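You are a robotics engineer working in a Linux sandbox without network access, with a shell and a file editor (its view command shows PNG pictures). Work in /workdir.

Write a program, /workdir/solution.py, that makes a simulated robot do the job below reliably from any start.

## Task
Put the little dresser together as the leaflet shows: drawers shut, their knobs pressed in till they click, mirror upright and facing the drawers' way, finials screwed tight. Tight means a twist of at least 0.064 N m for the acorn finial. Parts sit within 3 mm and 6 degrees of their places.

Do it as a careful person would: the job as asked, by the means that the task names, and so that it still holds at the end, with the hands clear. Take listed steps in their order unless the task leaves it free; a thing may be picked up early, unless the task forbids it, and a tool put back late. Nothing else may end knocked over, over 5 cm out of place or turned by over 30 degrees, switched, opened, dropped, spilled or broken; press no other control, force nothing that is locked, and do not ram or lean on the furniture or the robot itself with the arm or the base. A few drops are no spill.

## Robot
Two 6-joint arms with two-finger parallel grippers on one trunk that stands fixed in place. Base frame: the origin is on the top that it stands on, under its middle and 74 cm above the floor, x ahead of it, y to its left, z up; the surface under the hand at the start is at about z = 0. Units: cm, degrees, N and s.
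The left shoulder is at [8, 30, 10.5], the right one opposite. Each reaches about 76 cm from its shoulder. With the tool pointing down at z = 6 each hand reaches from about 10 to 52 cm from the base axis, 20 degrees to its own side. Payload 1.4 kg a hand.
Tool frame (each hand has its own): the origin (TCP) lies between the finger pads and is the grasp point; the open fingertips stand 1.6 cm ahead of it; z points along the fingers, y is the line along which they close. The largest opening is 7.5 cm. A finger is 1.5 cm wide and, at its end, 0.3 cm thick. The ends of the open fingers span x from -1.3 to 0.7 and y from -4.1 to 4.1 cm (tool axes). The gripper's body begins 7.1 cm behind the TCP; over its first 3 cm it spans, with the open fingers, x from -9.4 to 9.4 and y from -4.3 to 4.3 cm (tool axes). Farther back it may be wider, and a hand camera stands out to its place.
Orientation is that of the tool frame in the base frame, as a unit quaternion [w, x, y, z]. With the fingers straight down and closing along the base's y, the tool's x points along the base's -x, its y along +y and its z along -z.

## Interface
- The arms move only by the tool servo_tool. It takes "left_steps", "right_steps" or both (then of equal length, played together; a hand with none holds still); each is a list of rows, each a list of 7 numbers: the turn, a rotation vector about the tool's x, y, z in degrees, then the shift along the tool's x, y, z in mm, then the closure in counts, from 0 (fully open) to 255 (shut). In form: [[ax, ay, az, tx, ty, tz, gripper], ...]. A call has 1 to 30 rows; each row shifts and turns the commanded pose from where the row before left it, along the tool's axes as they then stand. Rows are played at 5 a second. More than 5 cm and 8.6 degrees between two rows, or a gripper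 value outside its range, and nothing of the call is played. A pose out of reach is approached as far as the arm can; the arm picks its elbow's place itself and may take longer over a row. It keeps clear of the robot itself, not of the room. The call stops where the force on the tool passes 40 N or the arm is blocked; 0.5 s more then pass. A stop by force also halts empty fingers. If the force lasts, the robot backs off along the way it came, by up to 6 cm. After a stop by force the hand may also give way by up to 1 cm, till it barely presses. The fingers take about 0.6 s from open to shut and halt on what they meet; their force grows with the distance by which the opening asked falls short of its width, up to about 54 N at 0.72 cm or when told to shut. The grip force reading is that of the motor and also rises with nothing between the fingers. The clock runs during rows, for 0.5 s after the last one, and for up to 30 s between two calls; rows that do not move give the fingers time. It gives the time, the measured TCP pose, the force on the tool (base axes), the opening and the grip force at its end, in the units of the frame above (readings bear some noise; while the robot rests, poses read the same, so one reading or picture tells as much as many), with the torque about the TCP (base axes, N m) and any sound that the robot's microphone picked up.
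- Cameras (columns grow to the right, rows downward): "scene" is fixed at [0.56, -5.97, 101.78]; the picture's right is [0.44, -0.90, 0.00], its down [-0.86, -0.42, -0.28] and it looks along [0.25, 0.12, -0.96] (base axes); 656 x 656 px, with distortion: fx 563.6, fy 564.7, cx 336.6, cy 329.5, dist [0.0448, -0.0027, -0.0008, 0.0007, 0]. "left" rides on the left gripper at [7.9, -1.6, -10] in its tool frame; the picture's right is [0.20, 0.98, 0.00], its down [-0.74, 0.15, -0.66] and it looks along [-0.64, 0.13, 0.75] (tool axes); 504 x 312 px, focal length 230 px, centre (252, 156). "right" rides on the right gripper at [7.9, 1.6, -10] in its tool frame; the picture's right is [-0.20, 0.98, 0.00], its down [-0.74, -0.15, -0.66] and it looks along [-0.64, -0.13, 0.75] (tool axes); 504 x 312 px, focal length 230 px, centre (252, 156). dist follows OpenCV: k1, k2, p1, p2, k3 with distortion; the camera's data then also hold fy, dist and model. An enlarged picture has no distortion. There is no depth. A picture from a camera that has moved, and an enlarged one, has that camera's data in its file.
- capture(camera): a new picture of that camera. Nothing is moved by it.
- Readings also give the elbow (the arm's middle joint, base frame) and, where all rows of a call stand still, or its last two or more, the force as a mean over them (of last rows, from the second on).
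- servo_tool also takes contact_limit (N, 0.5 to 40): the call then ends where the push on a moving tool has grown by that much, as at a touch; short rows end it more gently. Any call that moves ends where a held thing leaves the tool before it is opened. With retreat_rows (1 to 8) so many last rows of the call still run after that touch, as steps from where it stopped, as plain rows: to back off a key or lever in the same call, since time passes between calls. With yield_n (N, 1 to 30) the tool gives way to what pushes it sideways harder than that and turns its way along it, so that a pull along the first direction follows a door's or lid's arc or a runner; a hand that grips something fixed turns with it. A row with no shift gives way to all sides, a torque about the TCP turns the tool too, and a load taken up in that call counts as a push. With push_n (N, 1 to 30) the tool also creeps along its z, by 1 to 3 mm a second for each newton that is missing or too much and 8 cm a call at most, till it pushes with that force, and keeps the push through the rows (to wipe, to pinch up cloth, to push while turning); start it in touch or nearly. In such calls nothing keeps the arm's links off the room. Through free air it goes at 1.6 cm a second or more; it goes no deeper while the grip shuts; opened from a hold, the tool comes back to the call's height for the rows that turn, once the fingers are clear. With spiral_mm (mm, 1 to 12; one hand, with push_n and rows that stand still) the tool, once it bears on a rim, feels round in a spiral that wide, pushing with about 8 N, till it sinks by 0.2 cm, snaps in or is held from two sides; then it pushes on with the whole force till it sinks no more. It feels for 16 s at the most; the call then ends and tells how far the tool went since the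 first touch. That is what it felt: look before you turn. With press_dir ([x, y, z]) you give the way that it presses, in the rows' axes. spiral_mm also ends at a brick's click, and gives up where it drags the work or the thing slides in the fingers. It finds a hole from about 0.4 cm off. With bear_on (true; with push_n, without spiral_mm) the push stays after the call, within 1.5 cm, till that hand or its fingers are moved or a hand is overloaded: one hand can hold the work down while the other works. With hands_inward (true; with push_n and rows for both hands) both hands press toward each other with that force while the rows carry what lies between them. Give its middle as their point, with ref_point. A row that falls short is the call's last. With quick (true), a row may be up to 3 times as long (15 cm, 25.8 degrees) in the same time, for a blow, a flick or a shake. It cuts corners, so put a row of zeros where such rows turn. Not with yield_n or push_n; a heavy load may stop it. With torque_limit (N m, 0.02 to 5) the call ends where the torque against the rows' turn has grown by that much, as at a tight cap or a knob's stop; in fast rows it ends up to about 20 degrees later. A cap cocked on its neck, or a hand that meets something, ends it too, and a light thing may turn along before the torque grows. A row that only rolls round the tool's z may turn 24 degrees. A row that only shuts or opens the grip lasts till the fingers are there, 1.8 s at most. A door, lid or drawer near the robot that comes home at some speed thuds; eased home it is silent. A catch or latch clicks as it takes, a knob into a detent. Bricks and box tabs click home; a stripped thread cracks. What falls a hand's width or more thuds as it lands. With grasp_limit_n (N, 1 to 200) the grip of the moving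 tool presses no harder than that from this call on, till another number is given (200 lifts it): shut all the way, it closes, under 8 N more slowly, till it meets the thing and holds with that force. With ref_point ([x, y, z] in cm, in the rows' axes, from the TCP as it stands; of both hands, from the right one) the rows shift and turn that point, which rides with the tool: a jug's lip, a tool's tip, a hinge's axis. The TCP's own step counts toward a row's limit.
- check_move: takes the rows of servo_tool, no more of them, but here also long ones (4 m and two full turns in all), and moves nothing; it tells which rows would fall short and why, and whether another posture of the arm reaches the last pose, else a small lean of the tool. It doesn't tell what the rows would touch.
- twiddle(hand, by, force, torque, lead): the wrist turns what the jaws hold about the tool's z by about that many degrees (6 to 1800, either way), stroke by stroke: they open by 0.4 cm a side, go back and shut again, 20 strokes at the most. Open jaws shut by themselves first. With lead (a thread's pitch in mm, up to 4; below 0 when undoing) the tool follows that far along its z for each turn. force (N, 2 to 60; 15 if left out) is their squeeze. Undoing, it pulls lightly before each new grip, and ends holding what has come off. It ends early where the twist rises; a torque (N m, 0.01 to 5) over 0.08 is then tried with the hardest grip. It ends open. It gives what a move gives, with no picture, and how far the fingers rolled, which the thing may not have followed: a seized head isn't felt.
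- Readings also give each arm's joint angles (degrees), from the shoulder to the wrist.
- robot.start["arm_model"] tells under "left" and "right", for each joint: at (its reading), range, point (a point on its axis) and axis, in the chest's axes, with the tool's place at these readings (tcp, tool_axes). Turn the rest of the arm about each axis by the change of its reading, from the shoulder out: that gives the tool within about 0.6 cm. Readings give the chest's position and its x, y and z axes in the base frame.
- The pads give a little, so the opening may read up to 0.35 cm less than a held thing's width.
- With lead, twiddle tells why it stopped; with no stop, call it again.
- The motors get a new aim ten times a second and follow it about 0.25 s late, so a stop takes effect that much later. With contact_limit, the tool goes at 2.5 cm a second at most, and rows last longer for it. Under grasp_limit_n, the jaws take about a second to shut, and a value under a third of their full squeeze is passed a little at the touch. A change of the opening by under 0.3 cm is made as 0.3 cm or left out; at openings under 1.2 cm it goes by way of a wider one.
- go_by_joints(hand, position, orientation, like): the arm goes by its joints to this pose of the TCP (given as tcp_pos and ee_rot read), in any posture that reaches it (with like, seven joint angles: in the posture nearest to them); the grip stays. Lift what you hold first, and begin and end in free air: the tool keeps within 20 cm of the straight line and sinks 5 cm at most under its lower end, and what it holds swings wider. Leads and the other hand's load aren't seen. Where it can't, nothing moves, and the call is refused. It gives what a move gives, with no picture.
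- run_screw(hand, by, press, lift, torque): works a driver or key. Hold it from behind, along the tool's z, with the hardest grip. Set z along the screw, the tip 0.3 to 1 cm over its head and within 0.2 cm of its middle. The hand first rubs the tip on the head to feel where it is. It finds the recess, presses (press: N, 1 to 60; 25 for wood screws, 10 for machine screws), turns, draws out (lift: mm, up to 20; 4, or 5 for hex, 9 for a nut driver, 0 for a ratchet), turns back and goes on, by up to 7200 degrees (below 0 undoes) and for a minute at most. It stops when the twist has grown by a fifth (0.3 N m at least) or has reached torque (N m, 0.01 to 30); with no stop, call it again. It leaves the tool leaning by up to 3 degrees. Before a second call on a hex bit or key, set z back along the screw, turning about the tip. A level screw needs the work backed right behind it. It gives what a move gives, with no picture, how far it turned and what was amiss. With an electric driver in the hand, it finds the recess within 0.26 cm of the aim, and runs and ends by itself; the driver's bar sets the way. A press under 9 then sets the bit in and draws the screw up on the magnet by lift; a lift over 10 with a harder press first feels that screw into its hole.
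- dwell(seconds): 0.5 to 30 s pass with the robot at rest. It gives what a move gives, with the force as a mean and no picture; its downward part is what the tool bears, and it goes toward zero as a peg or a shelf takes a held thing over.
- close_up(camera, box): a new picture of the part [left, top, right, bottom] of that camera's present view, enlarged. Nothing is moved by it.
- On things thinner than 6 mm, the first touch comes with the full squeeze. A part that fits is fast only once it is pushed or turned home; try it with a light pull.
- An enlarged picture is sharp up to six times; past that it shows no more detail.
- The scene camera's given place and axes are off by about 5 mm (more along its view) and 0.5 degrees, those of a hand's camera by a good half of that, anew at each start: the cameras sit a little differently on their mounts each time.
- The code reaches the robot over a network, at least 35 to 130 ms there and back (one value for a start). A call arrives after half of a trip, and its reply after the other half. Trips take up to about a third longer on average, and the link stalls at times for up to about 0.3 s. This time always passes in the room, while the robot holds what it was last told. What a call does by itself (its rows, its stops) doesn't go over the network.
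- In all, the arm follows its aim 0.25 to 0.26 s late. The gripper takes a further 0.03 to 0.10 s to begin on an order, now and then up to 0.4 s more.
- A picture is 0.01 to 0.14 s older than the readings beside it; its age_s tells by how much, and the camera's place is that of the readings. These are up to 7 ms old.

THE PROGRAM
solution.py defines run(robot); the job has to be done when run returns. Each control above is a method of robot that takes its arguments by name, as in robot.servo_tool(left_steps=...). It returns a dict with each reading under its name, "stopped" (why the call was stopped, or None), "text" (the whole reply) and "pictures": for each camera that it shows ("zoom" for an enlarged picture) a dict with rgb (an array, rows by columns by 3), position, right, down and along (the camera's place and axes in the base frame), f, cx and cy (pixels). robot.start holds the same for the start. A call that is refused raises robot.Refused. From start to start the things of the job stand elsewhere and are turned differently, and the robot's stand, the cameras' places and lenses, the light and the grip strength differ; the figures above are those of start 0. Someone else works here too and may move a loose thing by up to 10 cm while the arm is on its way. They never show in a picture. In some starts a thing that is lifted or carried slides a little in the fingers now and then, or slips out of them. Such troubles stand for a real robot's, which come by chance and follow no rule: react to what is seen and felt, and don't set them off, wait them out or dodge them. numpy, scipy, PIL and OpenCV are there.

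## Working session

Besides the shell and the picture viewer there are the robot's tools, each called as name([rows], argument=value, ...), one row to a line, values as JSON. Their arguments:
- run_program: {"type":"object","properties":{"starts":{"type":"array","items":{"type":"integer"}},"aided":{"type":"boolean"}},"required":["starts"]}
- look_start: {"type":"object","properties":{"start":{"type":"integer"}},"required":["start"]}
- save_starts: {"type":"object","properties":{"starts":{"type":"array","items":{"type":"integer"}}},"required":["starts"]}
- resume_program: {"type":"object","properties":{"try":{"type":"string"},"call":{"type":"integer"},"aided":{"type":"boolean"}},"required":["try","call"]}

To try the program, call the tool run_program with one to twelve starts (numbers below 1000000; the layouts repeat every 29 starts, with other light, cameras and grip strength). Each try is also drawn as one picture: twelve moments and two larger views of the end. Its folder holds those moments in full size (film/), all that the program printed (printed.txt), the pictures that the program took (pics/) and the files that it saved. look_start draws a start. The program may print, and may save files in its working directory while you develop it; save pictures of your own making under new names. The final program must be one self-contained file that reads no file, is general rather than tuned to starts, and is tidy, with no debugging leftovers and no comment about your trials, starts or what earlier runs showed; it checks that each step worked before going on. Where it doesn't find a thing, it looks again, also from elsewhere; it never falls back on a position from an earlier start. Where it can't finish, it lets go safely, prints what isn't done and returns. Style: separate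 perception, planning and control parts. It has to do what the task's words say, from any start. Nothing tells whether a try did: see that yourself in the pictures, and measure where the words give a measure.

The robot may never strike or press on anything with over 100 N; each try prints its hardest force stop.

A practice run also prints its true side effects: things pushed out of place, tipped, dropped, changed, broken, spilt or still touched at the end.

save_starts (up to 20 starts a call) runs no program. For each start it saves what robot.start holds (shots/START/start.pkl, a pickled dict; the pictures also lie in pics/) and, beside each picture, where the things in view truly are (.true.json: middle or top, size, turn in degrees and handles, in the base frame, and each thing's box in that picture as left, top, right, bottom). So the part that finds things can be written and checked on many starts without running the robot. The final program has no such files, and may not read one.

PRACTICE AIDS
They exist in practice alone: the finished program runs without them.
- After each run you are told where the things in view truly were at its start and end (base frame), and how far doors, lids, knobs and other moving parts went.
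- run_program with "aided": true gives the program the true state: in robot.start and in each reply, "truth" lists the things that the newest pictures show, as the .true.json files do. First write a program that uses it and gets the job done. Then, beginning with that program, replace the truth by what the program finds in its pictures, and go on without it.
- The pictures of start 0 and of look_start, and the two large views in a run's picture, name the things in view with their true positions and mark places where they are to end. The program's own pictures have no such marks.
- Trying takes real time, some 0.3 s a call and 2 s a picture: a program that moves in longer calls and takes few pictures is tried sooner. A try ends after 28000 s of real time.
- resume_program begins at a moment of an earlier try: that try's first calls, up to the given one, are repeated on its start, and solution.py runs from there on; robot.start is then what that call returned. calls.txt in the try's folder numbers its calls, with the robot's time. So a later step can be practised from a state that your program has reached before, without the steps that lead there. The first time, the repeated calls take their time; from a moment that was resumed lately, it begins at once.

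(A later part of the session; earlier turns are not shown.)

```bash
cd /workdir; cat src/45_planner.py
```

```text
LIFT = 3.2
REST = np.array([0.0, -28.0, 22.0, -24.0, 0.0, 0.0])

# The table, the arms' foot plates and the wall in the base frame; what stands behind the board in its frame.
FURNITURE = np.vstack([MAST, [((-30, -90, -9), (110, 90, 0)), ((1, 20, 0), (9.5, 40, 0.5)), ((1, -40, 0), (9.5, -20, 0.5)),
                              ((-30, 45, 0), (110, 90, 90))]])
BACKDROP = np.array([((-50, 15.8, 0), (-10, 40, 11.5))]
                    + [((-12, 15.8 + step, 0), (48, 40, 2.67 * (step + 1))) for step in range(10)], float)
# The room in which the hung mirror's lower half swings, in the chest's frame.
MIRROR_SWING = np.array([((-6.7, -0.3, CHEST_TOP), (6.7, 4.5, 14.0)), ((-6.7, 0.6, 14.0), (6.7, 3.6, 17.0))])


class Choice:
    """A hand, a grip, and the part's poses when it is taken and when it is let go."""

    def __init__(self, score, hand, grip, start, end):
        self.score, self.hand, self.grip, self.start, self.end = score, hand, grip, start, end


def best_of(choices):
    return max(choices, key=lambda choice: choice.score, default=None)


class Planner:
    """Chooses grips, viewpoints and routes among the things on the bench."""

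    SPARE = 1.4

    def __init__(self, bench):
        self.bench, self.hands, self.failures = bench, bench.link.hands, []

    def failed(self, hand, tools):
        """How often things have gone wrong for a hand at about each of some poses of its tool."""
        return sum((np.linalg.norm(tools[..., :3, 3] - tool[:3, 3], axis=-1) < 2)
                   & (np.sum(tools[..., :3, :3] * tool[:3, :3], (-1, -2)) > 1 + 2 * np.cos(np.radians(14)))
                   for other, tool in self.failures if other is hand)

    def obstacles(self, without=()):
        bench, held = self.bench, [hand.load for hand in self.hands]
        found = [(np.eye(4), FURNITURE), (bench.board.pose, BACKDROP)]
        if not bench.chest.known:
            found.append((bench.board.pose, np.array([((-18, -17, 0), (18, 15, 9.5))], float)))
        if bench.mirror.parent is bench.chest and bench.mirror not in without:
            found.append((bench.chest.pose, MIRROR_SWING))
        return found + [(part.pose, part.kind.boxes) for part in bench.known() if part not in without and part not in held]

    def room(self, hand, gap=None, without=(), touchable=(), alone=False):
        """The room for a hand as it is now. With alone, it is empty and the other arm is taken to be at rest."""
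        resting = hand.other.body.guarded(REST[None], 4.0)[0]
        others, guarded = (resting, resting) if alone else (hand.other.bulk(), hand.other.as_read())
        load = None if alone or not hand.load else moved_beads(hand.load.local[None], hand.load.kind.beads)[0]
        return Room(hand.body, self.obstacles(tuple(without) + tuple(touchable)), others, hand.gap if gap is None else gap,
                    load, [(part.pose, part.kind.boxes) for part in touchable], hand.offsets, guarded)

    def rate(self, hand, part, grips, frames, present=False, ample=0.6, least=3.0):
        """How well each grip suits each of some poses of the part; below zero, not at all.

        Present, it lies there now. Ample is the gap wished for, least the slack needed; below zero, the tool may lean."""
        tools = np.array(frames)[None] @ np.array([grip.tool for grip in grips]).reshape(-1, 1, 4, 4)
        slack = hand.slack(tools)
        widths = np.broadcast_to(np.array([grip.width for grip in grips])[:, None], slack.shape)
        scores = np.full(slack.shape, -99.0)
        for width in np.unique(widths):
            chosen = (widths == width) & (slack > least) & (tools[..., 2, 2] < 0.1)
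            if chosen.any():
                room = self.room(hand, width + self.SPARE, alone=True, without=[part] * (not present or part.kind.turned))
                gaps = room.clearance(hand.reach(tools[chosen]))
                if present:
                    fingers = moved_beads(tools[chosen], finger_beads(width - PAD_GIVE))
                    gaps = np.minimum(gaps, box_gaps(fingers, self.obstacles([part])))
                scores[chosen] = np.where(gaps > ample / 10, 3 + 0.6 * np.minimum(gaps / ample, 1) + np.minimum(slack[chosen], 15) / 30, -99)
        far = np.linalg.norm(tools[..., :2, 3] - hand.kinematics.points[0, :2], axis=-1)
        scores -= part.kind.turned * tools[..., 2, 1] ** 2 + 0.15 * (1 + tools[..., 2, 2]) + far / 60
        return scores - 1.4 * self.failed(hand, tools)

    @staticmethod
    def spun(part, frame, lying):
        """The poses that are as good as a given one. A turned part that lies is taken from its sides."""
        if not part.kind.turned:
            return [frame]
        if not lying or abs(frame[2, 2]) > 0.9:
            return [frame @ turn(EZ, spin) for spin in range(0, 360, 15)]
        level = np.degrees(np.arctan2(frame[2, 1], frame[2, 0]))
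        return [frame @ turn(EZ, level + half + lean) for half in (0, 180) for lean in (0, -15, 15, -30, 30)]

    def takings(self, hand, part, grips, start=None):
        """Those grips with which a hand can take and lift a part where it lies, or at a start; with their scores and poses."""
        starts = self.spun(part, part.pose if start is None else start, True)
        scores = self.rate(hand, part, grips, starts, start is None)
        usable = np.flatnonzero(scores.max(1) > 0)
        lifted = self.rate(hand, part, [grips[i] for i in usable], shift(z=LIFT + 0.6) @ starts, ample=1.6, least=-2.0)
        return {grips[i]: (row.max(), starts[row.argmax()]) for i, row in zip(usable, np.minimum(scores[usable], lifted)) if row.max() > 0}

    def endings(self, hand, part, grips, ends, setting_down=False):
        """Each of the grips that suits all of some poses of a part, with its score and the last of those poses."""
        variants = [self.spun(part, end, setting_down) for end in ends]
        least = 7.0 if part.kind is FINIAL and not setting_down else 3.0
        total = np.min([self.rate(hand, part, grips, frames, least=least) for frames in variants], 0)
        return [(grips[index], total[index, variant], variants[-1][variant]) for index, variant in zip(*np.nonzero(total > 0))]

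    @staticmethod
    def paired(hand, takings, endings, liking=None):
        """Choices that join a taking with an ending. Liking rates the tool's last pose; far below zero, it rules it out."""
        choices = [Choice(score + takings[grip][0] - grip.cost + (liking(end @ grip.tool) if liking else 0), hand, grip, takings[grip][1], end)
                   for grip, score, end in endings if grip in takings]
        return [choice for choice in choices if choice.score > -9]

    def choose(self, part, ends, hands, liking=None):
        """The best way to take a part from where it lies through other poses, if any, with one grip; or None."""
        choices = []
        for hand in hands:
            takings = self.takings(hand, part, part.kind.grips)
            endings = self.endings(hand, part, list(takings), ends) if ends else [(grip, *found) for grip, found in takings.items()]
            choices += self.paired(hand, takings, endings, liking)
        return best_of(choices)

    def pick_corner(self, hand, seat):
        """Lets that corner of a held part lead which suits the arm best."""
        def ease(lean):
            seat.lean = lean
            tool = seat.tool(seat.depth + 0.6, 1, 1)
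            return hand.slack(tool) + 5 * min(room.clearance(hand.kinematics.solve(tool))[0], 1)

        room = self.room(hand, alone=True)
        seat.lean = max([seat.lean * (a, b, 1) for a in (1, -1) for b in (1, -1)], key=ease)

    def go_on(self, hand, ends, liking=None, setting_down=False):
        """The best way for a hand to bring its load through some poses with the grip that it has; or None."""
        grip = copy.copy(hand.load.kind.grips[0])
        grip.tool, grip.width = inverse(hand.load.local), hand.gap + 0.1
        return best_of(self.paired(hand, {grip: (0, None)}, self.endings(hand, hand.load, [grip], ends, setting_down), liking))

    def drop_off(self, hand):
        """Where a hand can set its load down with the grip that it has; or None."""
        for places in self.places(hand.load):
            choice = best_of(filter(None, (self.go_on(hand, [shift(z=3) @ place, place], None, True) for place in places)))
            if choice:
                return choice.end
        return None

    def swing(self, hand, finial, gap):
        """The widest clockwise swing of a hand about a finial, as poses of the tool about the middle of its head."""
        room, head, best = self.room(hand, gap, without=[finial], alone=True), apply(finial.pose, finial.kind.head), []
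        for tilt in (45, 52, 60):
            poses = np.array([turn(EZ, -spin) @ Grip(np.zeros(3), EY, -tilt, 1.0, 0, 0).tool for spin in range(0, 360, 5)])
            joints = hand.kinematics.solve(pose(head) @ poses)
            free = (hand.slack(pose(head) @ poses) > 7) & (np.abs(joints[:, 4]) < 70)
            free[free] = room.clearance(joints[free]) > 0.3
            for start in np.flatnonzero(free & ~np.roll(free, 1)):
                best = max(best, list(np.roll(poses, -start, 0)[:np.argmin(np.roll(free, -start))]), key=len)
        return best

    def places(self, part, zones=()):
        """Lists of poses in which a part can be set down outside some zones: in its holders, then on each open spot."""
        bench, kind = self.bench, part.kind
        others = [(other.pose, other.kind.boxes) for other in bench.known() if other not in (part, bench.board)]
        spots = sorted(itertools.product((0, -6, 6, -13, 13, -20, 20, -27, 27, -33, 33), (-12.5, -7, -1, 5, 11)),
                       key=lambda spot: abs(spot[0]) + 0.6 * spot[1])
        groups = [([home for other, home, *_ in KIT if other is kind and kind is not POST], 0.5, others)]
        groups += [([shift(x, y, BOARD_TOP) @ attitude for attitude in kind.headings(45)], 2.4,
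                    others + [(bench.board.pose, BOARD.boxes[1:])]) for x, y in spots]
        for homes, margin, obstacles in groups:
            frames = bench.board.pose @ np.reshape(homes, (-1, 4, 4))
            spheres = moved_beads(frames, kind.beads)
            free = (box_gaps(spheres, obstacles) > margin) & (box_gaps(spheres, zones) > 0) & bench.support(spheres[..., :3]).all(1)
            yield [frame for frame in frames[free] if np.max(distance(frame, part.pose) / np.array([1, 20])) > 1]

    def station(self, part, ends=None, hands=(), liking=None, zones=()):
        """How to move a part to a place outside some zones, from which one of some hands can bring it to its ends; or None."""
        kind = part.kind
        here = {hand: self.takings(hand, part, kind.grips + kind.rough_grips) for hand in self.hands}
        there = {hand: self.endings(hand, part, kind.grips, ends) for hand in hands}
        for places in self.places(part, zones) if any(here.values()) else []:
            choices = []
            for place in places:
                first = best_of(choice for hand, takings in here.items() for choice in self.paired(
                    hand, takings, self.endings(hand, part, list(takings), [shift(z=3) @ place, place], True)))
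                second = first and best_of(choice for hand, endings in there.items() for choice in self.paired(
                    hand, self.takings(hand, part, list({ending[0]: 0 for ending in endings}), place), endings, liking))
                if second or first and not hands:
                    first.score += second.score if second else 0
                    choices.append(first)
            if choices:
                return best_of(choices)
        return None

    def sweep(self, part):
        """A hand, and two poses of its shut fingers that push a lying finial to where it is easier to take; or None."""
        turns = np.array([tool_at((0, 0, 0), heading, tilt) @ turn(EZ, roll) @ pose(-FINGERTIP)
                          for heading in range(0, 360, 20) for tilt in range(0, 41, 10) for roll in range(0, 360, 30)])
        best = (0, None)
        for hand, way in itertools.product(self.hands, [turn(EZ, yaw)[:3, 0] for yaw in range(0, 360, 30)]):
            track = np.c_[part.middle + np.outer(np.arange(1, 6), way), np.full(5, 0.9)]
            places = [part.middle + along * way - 0.45 * EZ for along in (-2.8, -0.8, 1.2, 3.2)]
            tools = np.array([pose(place) @ turns for place in places + [places[0] + 2 * EZ, places[2] + 2 * EZ]])
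            tools, room = tools[:, hand.slack(tools).min(0) > 4], self.room(hand, 0.0, without=[part], alone=True)
            if tools.size and box_gaps(track[None], room.obstacles)[0] > 0 and bead_gaps(track, hand.spheres()[0][:2]) > 0:
                gaps = np.array([room.clearance(joints) for joints in hand.kinematics.solve(tools)])
                scores = (gaps.min(0) > 0.15) * (1 + gaps[4:].min(0))
                if scores.max() > 0:
                    grips = sum(len(self.takings(taker, part, part.kind.grips, pose(5 * way) @ part.pose)) for taker in self.hands)
                    best = max(best, (scores.max() + np.log1p(grips), (hand, tools[[0, 3], scores.argmax()])), key=lambda entry: entry[0])
        return best[1]

    def vantage(self, hand, points, spheres=np.zeros((2, 0, 4)), **wishes):
        """A posture, clear of some spheres, from which a hand's camera sees some points; or None."""
        target, kinematics = np.mean(points, 0), hand.kinematics
        bearing = np.degrees(np.arctan2(*(target - kinematics.points[0])[1::-1]))
        turns = np.array([turn(EZ, bearing + heading) @ turn(EX, lean) @ tool_at((0, 0, 0), 0, tilt)
                          for heading in range(-120, 121, 15) for lean in (-30, 0, 30) for tilt in range(-30, 61, 15)])
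        spots = apply(hand.camera.local, [far * unit((right, down, 1)) for far in (18, 22, 27, 34)
                                          for right in (-0.5, 0, 0.5) for down in (-0.38, -0.15)])
        tools = np.repeat(turns, len(spots), 0)
        tools[:, :3, 3] = target - np.einsum('nab,mb->nma', turns[:, :3, :3], spots).reshape(-1, 3)
        joints = np.vstack([hand.posture, kinematics.solve(tools)])
        moves = np.abs(joints - hand.posture).max(1)
        room = self.room(hand)
        room.reserve(*spheres)
        return self._best_view(hand, room, joints, 0.15 * (moves < 0.1) - moves / 300, points, spheres[0], **wishes)

    def brace(self, hand, seat, spheres, force, blind=2.0, across=None):
        """A posture in which a hand's shut fingers bear on the chest's top and its camera sees a seat.

        For a seat in the front, the fingers stand behind it, so that a push there cannot turn the chest."""
        chest, frontal = self.bench.chest, abs(seat.way_in[2]) < 0.5
        line = apply(inverse(chest.pose), seat.entry)[0] * frontal
        spots = [(line + aside, y, CHEST_TOP) for aside in (0, -2.5, 2.5, -5, 5, -8, 8, -10, 10) for y in (-3.5, -1.5, 0.3, 3.4, 4.5)
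                 if abs(line + aside) < (10.5 if y < -1 or y > 4 else 6) and (frontal or y < -1)]
        turns = [turn(EZ, heading) @ turn(EX, lean) @ tool_at((0, 0, 0), 0, tilt) for heading in range(0, 360, 15)
                 for lean in range(-30, 31, 10) for tilt in range(-30, 31, 10)]
        tools = np.array([chest.pose @ pose(spot) @ turned @ pose(-FINGERTIP) for spot in spots for turned in turns])
        joints = hand.kinematics.solve(tools)
        scores = -0.3 * frontal * np.repeat(np.abs(np.array(spots)[:, 0] - line), len(turns)) - 4 * (1 + tools[:, 2, 2])
        scores -= 1.4 * self.failed(hand, tools)
        scores[hand.slack(tools) < 9] = np.nan
        room = self.room(hand, 0.0, touchable=[chest])
        room.force, toward = -force * EZ, seat.way_in if frontal else None
        room.reserve(*spheres)
        found = (self._best_view(hand, room, joints, scores, seat.landmarks(), spheres[0], across, toward, blind, margin)
                 for margin in (1.6, 1.0, 0.5))
        return next((posture for posture in found if posture is not None), None)

    def _best_view(self, hand, room, joints, scores, points, spheres, across=None, toward=None, blind=9.0, margin=1.6):
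        """Of some postures with their scores, the free one with the best view of some points, past some spheres.

        The view is better near, at right angles to the directions across and along toward. Blind is the cost of none at all."""
        points, kinematics = np.asarray(points), hand.kinematics
        usable = (kinematics.slack(joints) > 3) & (np.abs(joints[:, 0]) < 100) & (joints[:, 1] > -35) & np.isfinite(scores)
        usable[usable] = room.roughly(joints[usable]) > margin + 0.2
        joints, scores = joints[usable], scores[usable]
        tools = kinematics.forward(joints)
        cameras = tools @ hand.camera.local
        rays = points.mean(0) - cameras[:, :3, 3]
        far, rays = np.linalg.norm(rays, axis=1), unit(rays)
        right, down, ahead = np.einsum('nab,nma->bnm', cameras[:, :3, :3], points - cameras[:, None, :3, 3])
        outside = (np.abs(right) > 0.8 * ahead) | (np.abs(down + 0.2 * ahead) > 0.36 * ahead)
        scores = scores - far / 14 - blind * outside.mean(1)
        scores -= 0 if across is None else 1.5 * np.sum((rays @ unit(np.atleast_2d(across)).T) ** 2, 1)
        scores += 0 if toward is None else 1.5 * rays @ unit(toward)
        order, best = np.argsort(-scores)[:1500], (-np.inf, None)
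        screens, fingers = np.vstack([*hand.other.spheres(), spheres]), finger_beads(room.gap)
        for batch in np.array_split(order, len(order) // 80 + 1):
            if len(batch) and scores[batch[0]] > best[0]:
                for index in batch[room.clearance(joints[batch]) > margin][::2]:
                    if scores[index] > best[0]:
                        hiding = np.vstack([screens, moved_beads(tools[index, None], fingers)[0]])
                        best = max(best, (scores[index] + 2.5 * (self._seen(cameras[index, :3, 3], points, hiding) - 1), index))
        return None if best[1] is None else joints[best[1]]

    def _seen(self, eye, points, screens):
        """The share of the points that nothing hides from an eye."""
        far, rays = np.linalg.norm(points - eye, axis=1), unit(points - eye)
        standing = [part for part in self.bench.known() if part not in [hand.load for hand in self.hands]]
        return np.mean(np.minimum(cast(standing, eye, rays)[0] + 0.5, screened(screens, eye, rays)) > far)

    def work_zones(self, route):
        """The room that the chest sweeps along a route, and that the hands need round it at the end."""
        frames = [self.bench.chest.pose] + route
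        return [(frame, np.array([((-12.3, -6.6, -1), (12.3, 6.6, 9))])) for frame in frames[::2]] + [
            (frames[-1], np.array([((-14.5, -17.5, -1), (14.5, 8.5, 9))]))]

    def chest_route(self):
        """Poses that lead the chest, clear of the kit, to where both arms can work on it; none if it is there."""
        bench, board = self.bench, self.bench.board.pose
        local = inverse(board) @ bench.chest.pose
        now = np.r_[local[:2, 3], yaw_of(local)]
        ahead = float(np.clip(apply(inverse(board), (35, board[1, 3], 0))[1], -3, 7))
        outline = np.array([(x, y, 1.5, 0) for x in np.linspace(-11.4, 11.4, 17) for y in np.linspace(-5.7, 5.7, 9)
                            if abs(x) > 11 or abs(y) > 5.5])
        obstacles = [(part.pose, part.kind.boxes) for part in bench.known() if bench.board in part.chain()]

        def frames(states):
            return np.array([board @ flat(x, y, BOARD_TOP, yaw) for x, y, yaw in states])

        def leg(a, b):
            return list(np.linspace(a, b, int(max(norm(b[:2] - a[:2]) / 0.7, abs(b[2] - a[2]) / 4)) + 2)[1:])

        def cramped(states):
            return 10 * np.sum(1.2 - box_gaps(moved_beads(frames(states), outline), obstacles, 1.2))

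        def unhandy(state):
            return 0.3 * abs(state[0]) + cramped([state])

        goal = min((np.array([x, ahead, 0.0]) for x in (0, -1, -2, -3)), key=unhandy)
        if abs(now[2]) < 6 and abs(now[0] - goal[0]) < 2 and -0.8 < now[1] - goal[1] < 2 and unhandy(now) < unhandy(goal) + 1.5:
            return []
        routes = []
        for yaw in {0.0, 360.0 * np.sign(now[2]) * (abs(now[2]) > 140)}:
            for x, y in itertools.product((-3, -1.5, 0, 1.5), (-3, 0, 3)):
                for share in (0.0, 0.4):
                    marks = [now, np.r_[x, y, now[2] + share * (yaw - now[2]) / 2], np.r_[x, y, yaw - share * (yaw - now[2]) / 2],
                             np.r_[goal[:2], yaw]]
                    routes.append(sum((leg(a, b) for a, b in zip(marks, marks[1:])), []))
            routes.append(leg(now, np.r_[goal[:2], yaw]))
        return list(frames(min(routes, key=lambda states: len(states) + 2 * cramped(states[::2]))))

    def drag(self, route):
        """The hand and grip that can lead the chest farthest along a route, with the poses that it reaches."""
        chest, best = self.bench.chest, (0, None)
        grips = [grip for grip in chest.kind.grips if grip.tool[2, 2] < -0.999 and grip.tool[2, 3] > 9.3]
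        for hand, grip in itertools.product(self.hands, grips):
            tools = np.array([chest.pose] + route) @ grip.tool
            gaps = self.room(hand, grip.width + self.SPARE, without=[chest], alone=True).clearance(hand.kinematics.solve(tools))
            slack = hand.slack(tools)
            count = int(np.argmin(np.r_[(gaps > 1.0) & (slack > 5), False])) - 1
            score = count + min(gaps[:count + 1].min(initial=9), 3) / 6 + min(slack[:count + 1].min(initial=40), 40) / 80
            if count > 0 and score > best[0]:
                best = score, Choice(score, hand, grip, chest.pose, route[:count])
        return best[1]
```

```bash
cd /workdir; cat src/40_plan.py; cat src/25_kit.py
```

```text
# ======================================================================================================
# Planning: kinematics, clearances and paths
# ======================================================================================================

DOWN = pose(axes=np.diag([-1.0, 1.0, -1.0]))
JOINTS = [0, 1, 3, 4, 5, 6]
SQUARE = np.array([0.0, 0.0, 90.0, 90.0, 90.0, 0.0])
JOINT_AXES = np.array([EZ, EY, EY, EY, EX, EZ])
STIFFNESS = np.radians([80.0, 80.0, 80.0, 10.0, 10.0, 10.0])
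ELBOW_RANGE = (-68.0, 75.0)
OPEN, PAD_GIVE = 7.5, 0.35
MAST = np.array([((-9, -5.5, 0), (5.3, 5.5, 12)), ((-30, -3, 12), (0.5, 3, 90))], float)
FEET = np.array([((1, y - 10, 0), (9, y + 10, 6.5)) for y in (-30, 30)], float)
FINGERTIP = np.array([-0.1, 0.0, 1.7])


def tool_at(position, heading, tilt=0.0):
    """Tool pose with the fingers down, then raised by tilt toward heading. The camera is on the other side."""
    return pose(position) @ turn(EZ, heading) @ turn(EY, -tilt) @ DOWN


class Kinematics:
    """One arm. Joint angles are counted from the square posture, about the axes JOINT_AXES.

    Stops bound what is commanded. Limits bound what is planned; they keep the elbow from stretching out or folding up."""

    def __init__(self, model, chest):
        at, points, axes = (np.array(model[key], float)[JOINTS] for key in ('at', 'point', 'axis'))
        motion, self.points, self.signs = np.eye(4), np.zeros((6, 3)), np.zeros(6)
        for i in range(6):
            self.points[i] = apply(motion, points[i]) + chest
            self.signs[i] = np.sign(motion[:3, :3] @ axes[i] @ JOINT_AXES[i])
            motion = motion @ turn_about(points[i], axes[i], SQUARE[i] - at[i])
        self.points[:, 1] = self.points[0, 1]
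        self.points[4, 0] = self.points[5, 0] = self.points[3, 0]
        self.tool = pose(apply(motion, model['tcp']) + chest) @ DOWN
        self.tool[1, 3] = self.points[0, 1]
        self.stops = np.sort((np.array(model['range'], float)[JOINTS] - SQUARE[:, None]) * self.signs[:, None], 1)
        self.limits = self.stops.copy()
        self.limits[2], self.stops[2] = ELBOW_RANGE, np.add(ELBOW_RANGE, (-5, 1))

    def from_readings(self, angles):
        return (np.array(angles, float)[JOINTS] - SQUARE) * self.signs

    def links(self, joints):
        """For postures (n by 6), the motion of each link from the square posture (n by 6 by 4 by 4)."""
        joints = np.radians(np.atleast_2d(joints))
        steps = np.tile(np.eye(4), (len(joints), 6, 1, 1))
        for i, axis in enumerate(JOINT_AXES.argmax(1)):
            a, b = (axis + 1) % 3, (axis + 2) % 3
            steps[:, i, a, a] = steps[:, i, b, b] = np.cos(joints[:, i])
            steps[:, i, b, a], steps[:, i, a, b] = np.sin(joints[:, i]), -np.sin(joints[:, i])
            steps[:, i, :3, 3] = self.points[i] - steps[:, i, :3, :3] @ self.points[i]
            if i:
                steps[:, i] = steps[:, i - 1] @ steps[:, i]
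        return steps

    def forward(self, joints):
        tools = self.links(joints)[:, 5] @ self.tool
        return tools if np.ndim(joints) > 1 else tools[0]

    def jacobian(self, joints):
        """Shift (cm) and turn (radians) of the tool, in base axes, for each degree of each joint."""
        links = self.links(joints)[0]
        axes = np.einsum('iab,ib->ia', links[:, :3, :3], JOINT_AXES)
        points = np.einsum('iab,ib->ia', links[:, :3, :3], self.points) + links[:, :3, 3]
        return np.radians(np.c_[np.cross(axes, (links[5] @ self.tool)[:3, 3] - points), axes].T)

    def bending(self, joints, force, point=np.zeros(3)):
        """The lead of each joint that makes a point of the tool press with a force (N, base axes), for n postures."""
        links = self.links(joints)
        axes = np.einsum('niab,ib->nia', links[..., :3, :3], JOINT_AXES)
        points = np.einsum('niab,ib->nia', links[..., :3, :3], self.points) + links[..., :3, 3]
        levers = (links[:, 5] @ self.tool @ pose(point))[:, None, :3, 3] - points
        return np.cross(axes, levers) @ force / 100 / STIFFNESS

    def solve(self, tools):
        """The posture for each tool pose, whatever the joint limits; NaN where it is too far."""
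        base, shoulder, elbow, pitch, wrist = self.points[:5]
        motion = np.asarray(tools) @ inverse(self.tool)
        centre = motion[..., :3, :3] @ wrist + motion[..., :3, 3] - base
        azimuth = np.arctan2(centre[..., 1], centre[..., 0])
        cos, sin = np.cos(azimuth)[..., None], np.sin(azimuth)[..., None]
        row_x = cos * motion[..., 0, :3] + sin * motion[..., 1, :3]
        row_y = cos * motion[..., 1, :3] - sin * motion[..., 0, :3]
        slope = np.arctan2(row_x[..., 2], motion[..., 2, 2])
        drop = pitch[2] - wrist[2]
        out = np.hypot(centre[..., 0], centre[..., 1]) + drop * np.sin(slope) - (shoulder - base)[0]
        up = centre[..., 2] + drop * np.cos(slope) - (shoulder - base)[2]
        upper, fore = norm(elbow - shoulder), norm(pitch - elbow)
        bend = (out ** 2 + up ** 2 - upper ** 2 - fore ** 2) / (2 * upper * fore)
        bend = np.arccos(np.where(np.abs(bend) < 1, bend, np.nan))
        lean = np.arctan2(out, up) - np.arctan2(fore * np.sin(bend), upper + fore * np.cos(bend))
        bend = bend - np.arctan2((pitch - elbow)[0], (pitch - elbow)[2])
        return wrap(np.degrees(np.stack([azimuth, lean, bend, slope - lean - bend, -np.arcsin(np.clip(row_y[..., 2], -1, 1)),
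                                         np.arctan2(row_y[..., 0], row_y[..., 1])], -1)))

    def nearest(self, tools, offset=0.0):
        """Postures within the joint limits for some tool poses. Where need be, the tool leans to keep its place."""
        tools = np.array(tools)
        for _ in range(4):
            wanted = self.solve(tools)
            joints = np.clip(wanted, self.limits[:, 0] + offset + 1.5, self.limits[:, 1] + offset - 1.5)
            if not (np.abs(joints - wanted) > 0.1).any():
                break
            tools[:, :3, :3] = self.forward(joints)[:, :3, :3]
        return joints

    def slack(self, joints):
        """Degrees left to the nearest joint limit, or till the wrist comes over the arm's base; below zero if impossible."""
        upper, fore, drop = np.diff(self.points[1:5], axis=0)
        slopes = np.radians(np.cumsum(joints[..., 1:4], -1))
        out = self.points[1, 0] - self.points[0, 0] + sum(link[0] * np.cos(slopes[..., i]) + link[2] * np.sin(slopes[..., i])
                                                          for i, link in enumerate((upper, fore, drop)))
        room = np.minimum(np.minimum(joints - self.limits[:, 0], self.limits[:, 1] - joints).min(-1), 3 * (out - 4))
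        return np.where(np.isnan(room), -99.0, room)


def beads(start, end, count, radius):
    return np.c_[np.linspace(start, end, count), np.full(count, radius)]


def finger_beads(gap):
    """Spheres that fill both fingers, in the tool's frame."""
    rows = []
    for z, back, count, thick in ((1.45, -0.7, 4, 0.32), (0.9, -1.25, 4, 0.42), (0.3, -1.85, 5, 0.52), (-0.4, -2.5, 5, 0.64),
                                  (-1.2, -3.2, 5, 0.85), (-2.1, -4.1, 5, 1.2), (-3.2, -5.3, 5, 1.7), (-4.7, -8.2, 6, 2.3)):
        for side in (-1, 1):
            y = side * (gap + thick) / 2
            rows.append(beads((0.65 - thick / 2, y, z), (back + thick / 3, y, z), count, thick / 2))
    return np.vstack(rows)


def gripper_beads(gap, camera_y):
    """Spheres that fill the gripper's body and its camera, in the tool's frame."""
    width = max(3.1, gap / 2 + 1.4)
    return np.vstack([beads((-0.5, y, -6.6), (-8.3, y, -6.6), 5, 1.45) for y in np.linspace(-width, width, 5)]
                     + [beads((-4.4, 0, -10), (-4.4, 0, -13), 2, 3.6), beads((-8.4, 0, -9.5), (-8.4, 0, -9.5), 1, 2.2),
                        beads((0, 0.3 * camera_y, -11.5), (6.5, camera_y, -11.2), 5, 1.1),
                        beads((8.7, 1.1 * camera_y, -10.9), (8.7, 1.1 * camera_y, -10.9), 1, 2.1)])


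def moved_beads(frames, spheres):
    """Spheres (m by 4) carried by frames (n by 4 by 4), as n by m by 4."""
    result = np.empty((len(frames), len(spheres), 4))
    result[..., :3] = spheres[:, :3] @ frames[:, :3, :3].transpose(0, 2, 1) + frames[:, None, :3, 3]
    result[..., 3] = spheres[:, 3]
    return result


def bead_gaps(a, b):
    """Least gap between two sets of spheres, for each of n postures."""
    squares = np.sum(a[..., :3] ** 2, -1)[..., :, None] + np.sum(b[..., :3] ** 2, -1)[..., None, :]
    apart = np.sqrt(np.maximum(squares - 2 * a[..., :3] @ np.swapaxes(b[..., :3], -1, -2), 0))
    return ((apart - b[..., None, :, 3]).min(-1) - a[..., 3]).min(-1)


def box_gaps(spheres, obstacles, horizon=2.5):
    """Least gap between spheres (n by m by 4) and the obstacles, each a pose with boxes (k by low, high by 3)."""
    centres, radii = np.ascontiguousarray(spheres[..., :3].reshape(-1, 3).T), spheres[..., 3].ravel()
    gaps, reach = np.full(len(radii), horizon), radii + horizon
    for frame, boxes in obstacles:
        local = frame[:3, :3].T @ centres - (frame[:3, 3] @ frame[:3, :3])[:, None]
        low, high = boxes[:, 0].T[..., None], boxes[:, 1].T[..., None]
        near = np.flatnonzero(np.maximum(low.min(1) - local, local - high.max(1)).max(0) < reach)
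        if len(near):
            beyond = np.maximum(low - local[:, None, near], local[:, None, near] - high)
            apart = np.sqrt(np.sum(np.maximum(beyond, 0) ** 2, 0)) + np.minimum(beyond.max(0), 0)
            gaps[near] = np.minimum(gaps[near], apart.min(0) - radii[near])
    return gaps.reshape(spheres.shape[:2]).min(1, initial=horizon)


class Body:
    """The room that one arm takes up. The robot, in keeping clear of itself, takes each link to be thicker by some growth."""

    def __init__(self, kinematics, camera_y):
        self.kinematics, self.camera_y = kinematics, camera_y
        base, shoulder, elbow, pitch, wrist = kinematics.points[:5]
        self.parts = [(0, np.vstack([beads(base - 4 * EZ, base - EZ, 2, 3.9), beads(shoulder - 2 * EY, shoulder + 2 * EY, 2, 3.9)]), 0.0),
                      (1, beads(shoulder + 5 * EZ, elbow - 4 * EZ, 6, 3.7), 0.0),
                      (2, np.vstack([beads(elbow, elbow, 1, 5.2), beads(elbow + (2.3, -3.4, 5.4), elbow + (2.3, 3.4, 5.4), 3, 5.0)]), 0.2),
                      (2, beads(elbow + (8, 0, 6), pitch, 6, 3.8), 0.6),
                      (3, np.vstack([beads(wrist + 4.5 * EX, wrist + 7.3 * EX, 2, 3.8), beads(wrist, pitch + (4, 0, -2), 2, 3.8)]), -0.4)]
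        self.growth = np.vstack([np.tile((0, 0, 0, growth), (len(spheres), 1)) for _, spheres, growth in self.parts])

    def spheres(self, joints, gap):
        """Spheres of the arm, of the gripper's body and of the fingers, and the tool's poses."""
        links = self.kinematics.links(joints)
        tools = links[:, 5] @ self.kinematics.tool
        arm = np.concatenate([moved_beads(links[:, link], spheres) for link, spheres, _ in self.parts], 1)
        return arm, moved_beads(tools, gripper_beads(gap, self.camera_y)), moved_beads(tools, finger_beads(gap)), tools

    def guarded(self, readings, gap):
        """The spheres that the robot guards at some readings; those of the hand come last."""
        arm, gripper, fingers, _ = self.spheres(readings, gap)
        return np.concatenate([arm + self.growth, gripper, fingers[:, ::2]], 1)


class Room:
    """What one arm has to keep clear of, for a given opening and load.

    The robot guards itself by its readings, which lie offsets from the truth; guarded are the spheres that it sees.
    It also minds the commanded posture, which is another one where the fingertips are to press with a force."""

    def __init__(self, body, obstacles, others, gap, load, touchable, offsets, guarded):
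        self.body, self.obstacles, self.others, self.gap, self.load = body, obstacles, others, gap, load
        self.touchable, self.offsets, self.guarded, self.force = touchable, offsets, guarded, None

    def reserve(self, spheres, guarded):
        """Leaves more room to the other arm, for what it is about to do."""
        self.others, self.guarded = np.vstack([self.others, spheres]), np.vstack([self.guarded, guarded])

    def clearance(self, joints):
        """Least gap for each posture. The arm and the gripper's body are asked for more than fingers and load."""
        joints = np.atleast_2d(joints)
        readings = joints - self.offsets.at(self.body.kinematics.forward(joints))
        slack = self.body.kinematics.slack(readings)
        result = np.minimum(slack, -1.0)
        valid = slack >= 0
        if valid.any():
            arm, gripper, fingers, tools = self.body.spheres(joints[valid], self.gap)
            if self.load is not None:
                fingers = np.concatenate([fingers, moved_beads(tools, self.load)], 1)
            hand, bulk = np.concatenate([gripper, fingers[:, ::3]], 1), np.concatenate([arm[:, 4:], gripper], 1)
            result[valid] = np.min([box_gaps(bulk, self.obstacles + self.touchable) - 0.3, box_gaps(fingers, self.obstacles),
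                                    bead_gaps(hand, arm[:, :10]) + 0.3,
                                    bead_gaps(np.concatenate([arm, hand], 1), self.others) - 0.3], 0)
            valid &= result > 0
        if valid.any():
            read = readings[valid]
            result[valid] = np.minimum(result[valid], self._guard(read))
            if self.force is not None:
                result[valid] = np.minimum(result[valid], self._guard(read + self.body.kinematics.bending(read, self.force, FINGERTIP)))
        return result

    def _guard(self, readings):
        """The clearance that is left before the robot cuts a move short for its own sake."""
        spheres = self.body.guarded(readings, self.gap)
        hand = spheres[:, len(self.body.growth):]
        own = np.minimum(bead_gaps(hand, spheres[:, :10]), box_gaps(hand, [(np.eye(4), FEET)]))
        return np.min([1.7 * (bead_gaps(spheres, self.guarded) - 0.6), 1.5 * (box_gaps(spheres, [(np.eye(4), MAST)]) + 0.4),
                       3 * (own - 1.0)], 0)

    def roughly(self, joints):
        """A quick upper limit to the clearance, from the far corners of the gripper alone."""
        corners = np.array([(0, 0, 1.3, 0.3), (8.7, self.body.camera_y, -10.9, 2.0), (-8.3, 0, -6.6, 1.4), (-4.4, 0, -19, 3.5)])
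        spheres = moved_beads(self.body.kinematics.forward(joints), corners)
        return np.minimum(box_gaps(spheres, self.obstacles), bead_gaps(spheres, self.others[::2]))

    def between(self, a, b, step=1.2):
        """Postures on the straight way through joint space, about a step (cm) apart."""
        count = int(np.abs(b - a) @ [0.8, 0.8, 0.6, 0.5, 0.35, 0.2] / step / 1.4) + 2
        return np.linspace(a, b, count)

    def passable(self, a, b, margin):
        postures = self.between(a, b)
        return all(len(part) == 0 or self.clearance(part).min() >= margin for part in (postures[3::6], postures))

    def path(self, start, goal, margin):
        """Postures that lead from start to goal by straight moves with a margin all round, or None."""
        lines = []
        for end in (start, goal):
            way_out = self.way_out(end, margin)
            if way_out is None:
                return None
            lines.append([end] + list(self._line(end, np.linspace(0, 1, int(norm(way_out) + 1.99))[1:, None] * way_out)))
        middle = self._search(lines[0][-1], lines[1][-1], margin - 0.05)
        return None if middle is None else lines[0][:-1] + middle + lines[1][-2::-1]

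    def _line(self, joints, shifts):
        kinematics = self.body.kinematics
        tools = np.tile(kinematics.forward(joints), (len(shifts), 1, 1))
        tools[:, :3, 3] += shifts
        return kinematics.nearest(tools, self.offsets.at(tools))

    def way_out(self, joints, margin, least=0.0, sideways=True):
        """A short straight shift of the tool from a tight place to one with the margin, or None."""
        here = self.clearance(joints)[0]
        if here >= margin and not least:
            return np.zeros(3)
        back = -self.body.kinematics.forward(joints)[:3, 2]
        directions = [back, EZ, unit(back + EZ)] + [unit(EZ * up + flat(0, 0, 0, a)[:3, 0]) for up in (1, 0) for a in range(0, 360, 45)]
        lengths, best = np.arange(0.5, 9, 0.5), (np.inf, None)
        for index, direction in enumerate(directions):
            if index == 3 and (best[0] < 8 or not sideways):
                break
            gaps = self.clearance(self._line(joints, lengths[:, None] * direction))
            free = (gaps >= margin) & (lengths >= least)
            if free.any():
                end = int(np.argmax(free))
                cost = np.sum(np.maximum(margin - gaps[:end], 0)) + 30 * max(0, min(here, 0.5) - gaps[:end + 1].min())
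                if cost < best[0]:
                    best = cost, direction * lengths[end]
        return best[1]

    def retreat(self, joints, least):
        """The shift that draws the fingers off a thing, backward or upward."""
        backs = (self.way_out(joints, margin, least, False) for margin in (1.6, 0.8, 0.1))
        return next((back for back in backs if back is not None), -4 * self.body.kinematics.forward(joints)[:3, 2])

    def _search(self, start, goal, margin):
        if self.passable(start, goal, margin):
            return [start, goal]
        detours = [[self._line(end, [rise * EZ])[0] for end in (start, goal)] for rise in (4, 8, 12, 17)]
        detours += [[end + share * np.array([0, -14, -12, -10, 0, 0]) for end in (start, goal)] for share in (0.5, 1.0)]
        for first, second in detours + list(itertools.product(*zip(*detours[1::2]))):
            way = [start, first, second, goal]
            if self.clearance([first, second]).min() >= margin and all(self.passable(a, b, margin) for a, b in zip(way, way[1:])):
                return self._shortened(way, margin)
        random = np.random.default_rng(0)
        low = np.minimum(start, goal) - [25, 30, 30, 35, 25, 30]
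        high = np.maximum(start, goal) + [25, 15, 15, 10, 25, 30]
        trees = [[[start]], [[goal]]]
        for count in range(300):
            grown, other = trees[count % 2], trees[1 - count % 2]
            aim = random.uniform(low, high)
            branch = min(grown, key=lambda way: norm(way[-1] - aim))
            postures = self.between(branch[-1], aim)[1:]
            blocked = np.flatnonzero(self.clearance(postures) < margin + 0.1)
            reached = blocked[0] - 2 if len(blocked) else len(postures) - 1
            if reached < 0:
                continue
            grown.append(branch + [postures[reached]])
            partner = min(other, key=lambda way: norm(way[-1] - postures[reached]))
            if self.passable(postures[reached], partner[-1], margin):
                way = grown[-1] + partner[::-1]
                return self._shortened(way[::-1] if count % 2 else way, margin)
        return None

    def _shortened(self, way, margin):
        result, index = [way[0]], 0
        while index < len(way) - 1:
            index = next(k for k in range(len(way) - 1, index, -1) if k == index + 1 or self.passable(way[index], way[k], margin))
            result.append(way[index])
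        return result


def paced(kinematics, way, pace):
    """Postures, one for each row, along a way through joint space; they slow down at its corners and its ends."""
    steps = np.diff(way, axis=0)
    ways = unit(steps)
    corners = [0] + [i + 1 for i in range(len(steps) - 1) if ways[i] @ ways[i + 1] < 0.85] + [len(steps)]
    rows = []
    for first, last in zip(corners, corners[1:]):
        dense = np.vstack([way[first]] + [np.linspace(way[i], way[i + 1], 4)[1:] for i in range(first, last)])
        tools = kinematics.forward(dense)
        cosines = (np.einsum('nab,nab->n', tools[1:, :3, :3], tools[:-1, :3, :3]) - 1) / 2
        lengths = np.max([np.linalg.norm(np.diff(tools[:, :3, 3], axis=0), axis=1) / 3.2,
                          np.degrees(np.arccos(np.clip(cosines, -1, 1))) / 6.0, np.abs(np.diff(dense, axis=0)).max(1) / 6.0], 0)
        total = np.r_[0, np.cumsum(lengths + 1e-9)]
        times = np.linspace(0, 1, int(total[-1] / pace) + 3)[1:]
        marks = total[-1] * (0.3 * times + 0.7 * times ** 2 * (3 - 2 * times))
        rows += list(np.column_stack([np.interp(marks, total, column) for column in dense.T]))
    return np.array(rows)


class Kind:
    """One sort of part.

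    Holds are (point, closing axis, width, cost) in its frame; a turned part can be spun about its z to suit them.
    Rough holds are good only for moving it. Attitudes are the poses in which it may lie, with its middle over the origin of a level top."""

    def __init__(self, name, shape, colour, holds=(), attitudes=(), turned=False, boxes=None, rough=(),
                 depths=(0.3, 0.7, 1.0, 1.25)):
        self.name, self.shape, self.colour, self.turned = name, shape, colour, turned
        self.boxes = shape.boxes if boxes is None else np.array(boxes, float)
        lattice = np.vstack([np.stack(np.meshgrid(*(np.linspace(a, b, int((b - a) / 1.5) + 2) for a, b in zip(*corners))),
                                      -1).reshape(-1, 3) for corners in self.boxes])
        if turned:
            lattice = shape.corners
        lattice = lattice[np.unique(np.round(lattice / 0.5), axis=0, return_index=True)[1]]
        self.beads = np.c_[lattice, np.zeros(len(lattice))]
        self.attitudes = [self.lying(attitude) for attitude in attitudes]
        self.head = np.array(holds[0][0], float) if turned else shape.middle
        self.grips, self.rough_grips = ([Grip(np.array(point, float), sign * unit(axis), angle, depth, width, cost)
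                                         for point, axis, width, cost in some for sign in (1, -1)[:2 - (turned and not axis[2])]
                                         for angle in range(0, 360, step) for depth in depths]
                                        for some, step in ((holds, 5), (rough, 10)))

    def headings(self, step):
        """Its attitudes, turned about the vertical in steps of some degrees."""
        return [turn(EZ, yaw) @ attitude for attitude in self.attitudes
                for yaw in ([0] if self.turned and abs(attitude[2, 2]) > 0.99 else range(0, 360, step))]

    def lying(self, attitude):
        middle = apply(attitude, self.shape.middle)
        return shift(-middle[0], -middle[1], -apply(attitude, np.vstack([self.beads[:, :3], self.shape.corners]))[:, 2].min()) @ attitude


class Grip:
    """A pose of the tool in a part's frame. The hold's point lies between the pads, by depth ahead of the TCP."""

    def __init__(self, point, axis, angle, depth, width, cost):
        self.point, self.axis, self.width, self.cost = point, axis, width, cost + 0.5 * depth
        ahead = unit(axis * axis[2] - EZ + 1e-6 * EX * axis[2])
        self.tool = pose(point, np.c_[np.cross(axis, ahead), axis, ahead]) @ turn(EY, angle) @ shift(0.3 - 0.3 * depth, 0, -depth)


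UPRIGHT = np.eye(4)
BOARD = Kind('board', board_shape(), CORK)
CHEST = Kind('chest', chest_shape(), TEAL, [((x, 2.07, 8.35), axis, 2.96, 0) for x in (-8.8, 8.8) for axis in (EX, EY)],
             [UPRIGHT], boxes=[*chest_shape().boxes, ((-10.5, -5.0, 0), (10.5, 5.0, 1.22))])
DRAWER = Kind('drawer', drawer_shape(), FELT, [((0, -0.25, 0.7), EY, 1.5, 0)], [turn(EX, -1.6)])
KNOB = Kind('knob', knob_shape(), BRASS, [((0, 0, -1.5), EY, 2.0, 0)], [turn(EX, 90)], turned=True, depths=(1.42,))
RAIL = Kind('rail', rail_shape(), CREAM, [((0, 0, 2.6), EY, 0.8, 0)], [UPRIGHT, turn(EX, 90)])
POST = Kind('post', post_shape(), TEAL, [((0, 0, 11.6), EY, 1.58, 0), ((0, 0, 13.6), EY, 1.58, 0.35), ((0, 0, 13.7), EX, 1.58, 0.5)],
            [turn(EX, 90), turn(EX, -90), turn(EY, -90)])
MIRROR = Kind('mirror', mirror_shape(), CREAM, [((x, 0, 13.6 - 0.05 * x * x), EY, 1.18, 0.15 * abs(x)) for x in (0, -1.5, 1.5, -2.5, 2.5, -3.5, 3.5)],
              [turn(EX, 90), turn(EX, -90)], boxes=mirror_boxes())
FINIAL = Kind('finial', finial_shape(), CREAM, [((0, 0, 2.0), EY, 2.4, 0)], [turn(EX, 90), turn(EX, 122), UPRIGHT], turned=True,
              rough=[((0, 0, 2.0), (0, 0.84, 0.54), 2.55, 1.0), ((0, 0, 1.7), EZ, 3.4, 1.5)])

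BOARD_TOP, CHEST_TOP, MIRROR_PINS = 0.6, 7.4, (0, -0.04, 7.78)

# How the kit is laid out in the holders of its board, with the play that each holder leaves (cm, degrees).
KIT = [(DRAWER, shift(-20.5, y, 2.82) @ turn(EX, -1.6) @ shift(y=-4.3), (0.3, 0.3, 0.02), (0.2, 0.1, 1.5)) for y in (-7.1, 6.4)]
KIT += [(KNOB, shift(-31.5, y, 2.39) @ turn(EX, -90), (0.1, 0.02, 0.2), (1.0, 3.0, 0)) for y in (1.0, -7.0)]
KIT += [(RAIL, shift(23.5, -2.5, BOARD_TOP), (0.2, 0.08, 0.02), (3.0, 0.1, 0.7))]
KIT += [(POST, flat(x, -9.5, BOARD_TOP, yaw), (0.1, 0.1, 0.03), (4.0, 4.0, 3.0)) for x, yaw in ((17.5, 0), (24.5, 180))]
KIT += [(MIRROR, shift(23.5, 5.5, BOARD_TOP), (0.2, 0.08, 0.02), (2.0, 0.1, 0.7))]


class Seat:
    """Where a part belongs on another one.

    It goes in along an axis, first touches at the point mouth (both in its own frame) and then has depth to go.
    Once in by catch, it has surely found the opening. In place, it has some play (cm, degrees) about that point.
    It is offered with a lean (a rotation vector in degrees) and shifted by an offset. Where the half sizes of its end
    are given as corner, the lean makes a corner lead, which is set inside the opening by that offset."""

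    def __init__(self, part, base, local, axis, mouth, depth, catch, play, lean=(0, 0, 0), offset=(0, 0, 0), corner=(0, 0, 0)):
        self.part, self.base, self.local, self.depth, self.catch, self.play = part, base, local, depth, catch, play
        self.axis, self.mouth, self.lean, self.offset, self.corner = (np.array(v, float) for v in (axis, mouth, lean, offset, corner))
        self.cornered, self.until = self.corner.any(), 0.0

    @property
    def inward(self):
        """Signs that lead from the leading corner to the middle of the part's end."""
        return np.sign(np.cross(self.lean, self.axis)) if self.cornered else np.ones(3)

    @property
    def tip(self):
        return self.mouth - self.inward * self.corner

    def pose(self, short=0.0, offset=0.0, lean=0.0):
        """The part's pose when it still has so far to go, with shares of its offset and its lean."""
        leaning = self.lean * lean
        return (self.base.pose @ self.local @ pose(offset * self.inward * self.offset - short * self.axis)
                @ turn_about(self.tip, leaning, norm(leaning)))

    def stages(self, hover, until, before=0.0):
        """The part's poses as it comes, from so far before its line if at all, to hover short of the seat, and goes in."""
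        coming = [pose(-before * self.base.pose[:3, 1]) @ self.pose(hover)] if before else []
        return coming + [self.pose(hover), self.pose(until)]

    def tool(self, *stage):
        """The pose of the tool that holds the part at such a stage."""
        return self.pose(*stage) @ inverse(self.part.local)

    @property
    def way_in(self):
        return self.pose()[:3, :3] @ self.axis

    @property
    def entry(self):
        return apply(self.pose(self.depth), self.mouth)

    def landmarks(self, room=0.0):
        """Points round the part's leading end, just before it enters."""
        corners = self.part.shape.corners
        leading = corners[np.abs((corners - self.mouth) @ self.axis) < 0.3]
        leading = np.array(list(itertools.product(*zip(leading.min(0) - room, leading.max(0) + room))))
        return apply(self.pose(self.depth + 0.5), leading)

    def short(self, point=None):
        """How far the part, or a point of it, still has to go."""
        point = self.mouth if point is None else point
        return float((apply(self.pose(), point) - apply(self.part.pose, point)) @ self.way_in)

    @property
    def caught(self):
        """Whether the part is so far in that it has surely found its opening."""
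        return self.short() < self.depth - self.catch and norm(self.aside()) < 0.5

    def aside(self):
        """How far the part's leading end lies beside its line, as a vector."""
        return apply(self.part.pose, self.mouth) - apply(self.pose(self.short()), self.mouth)
```

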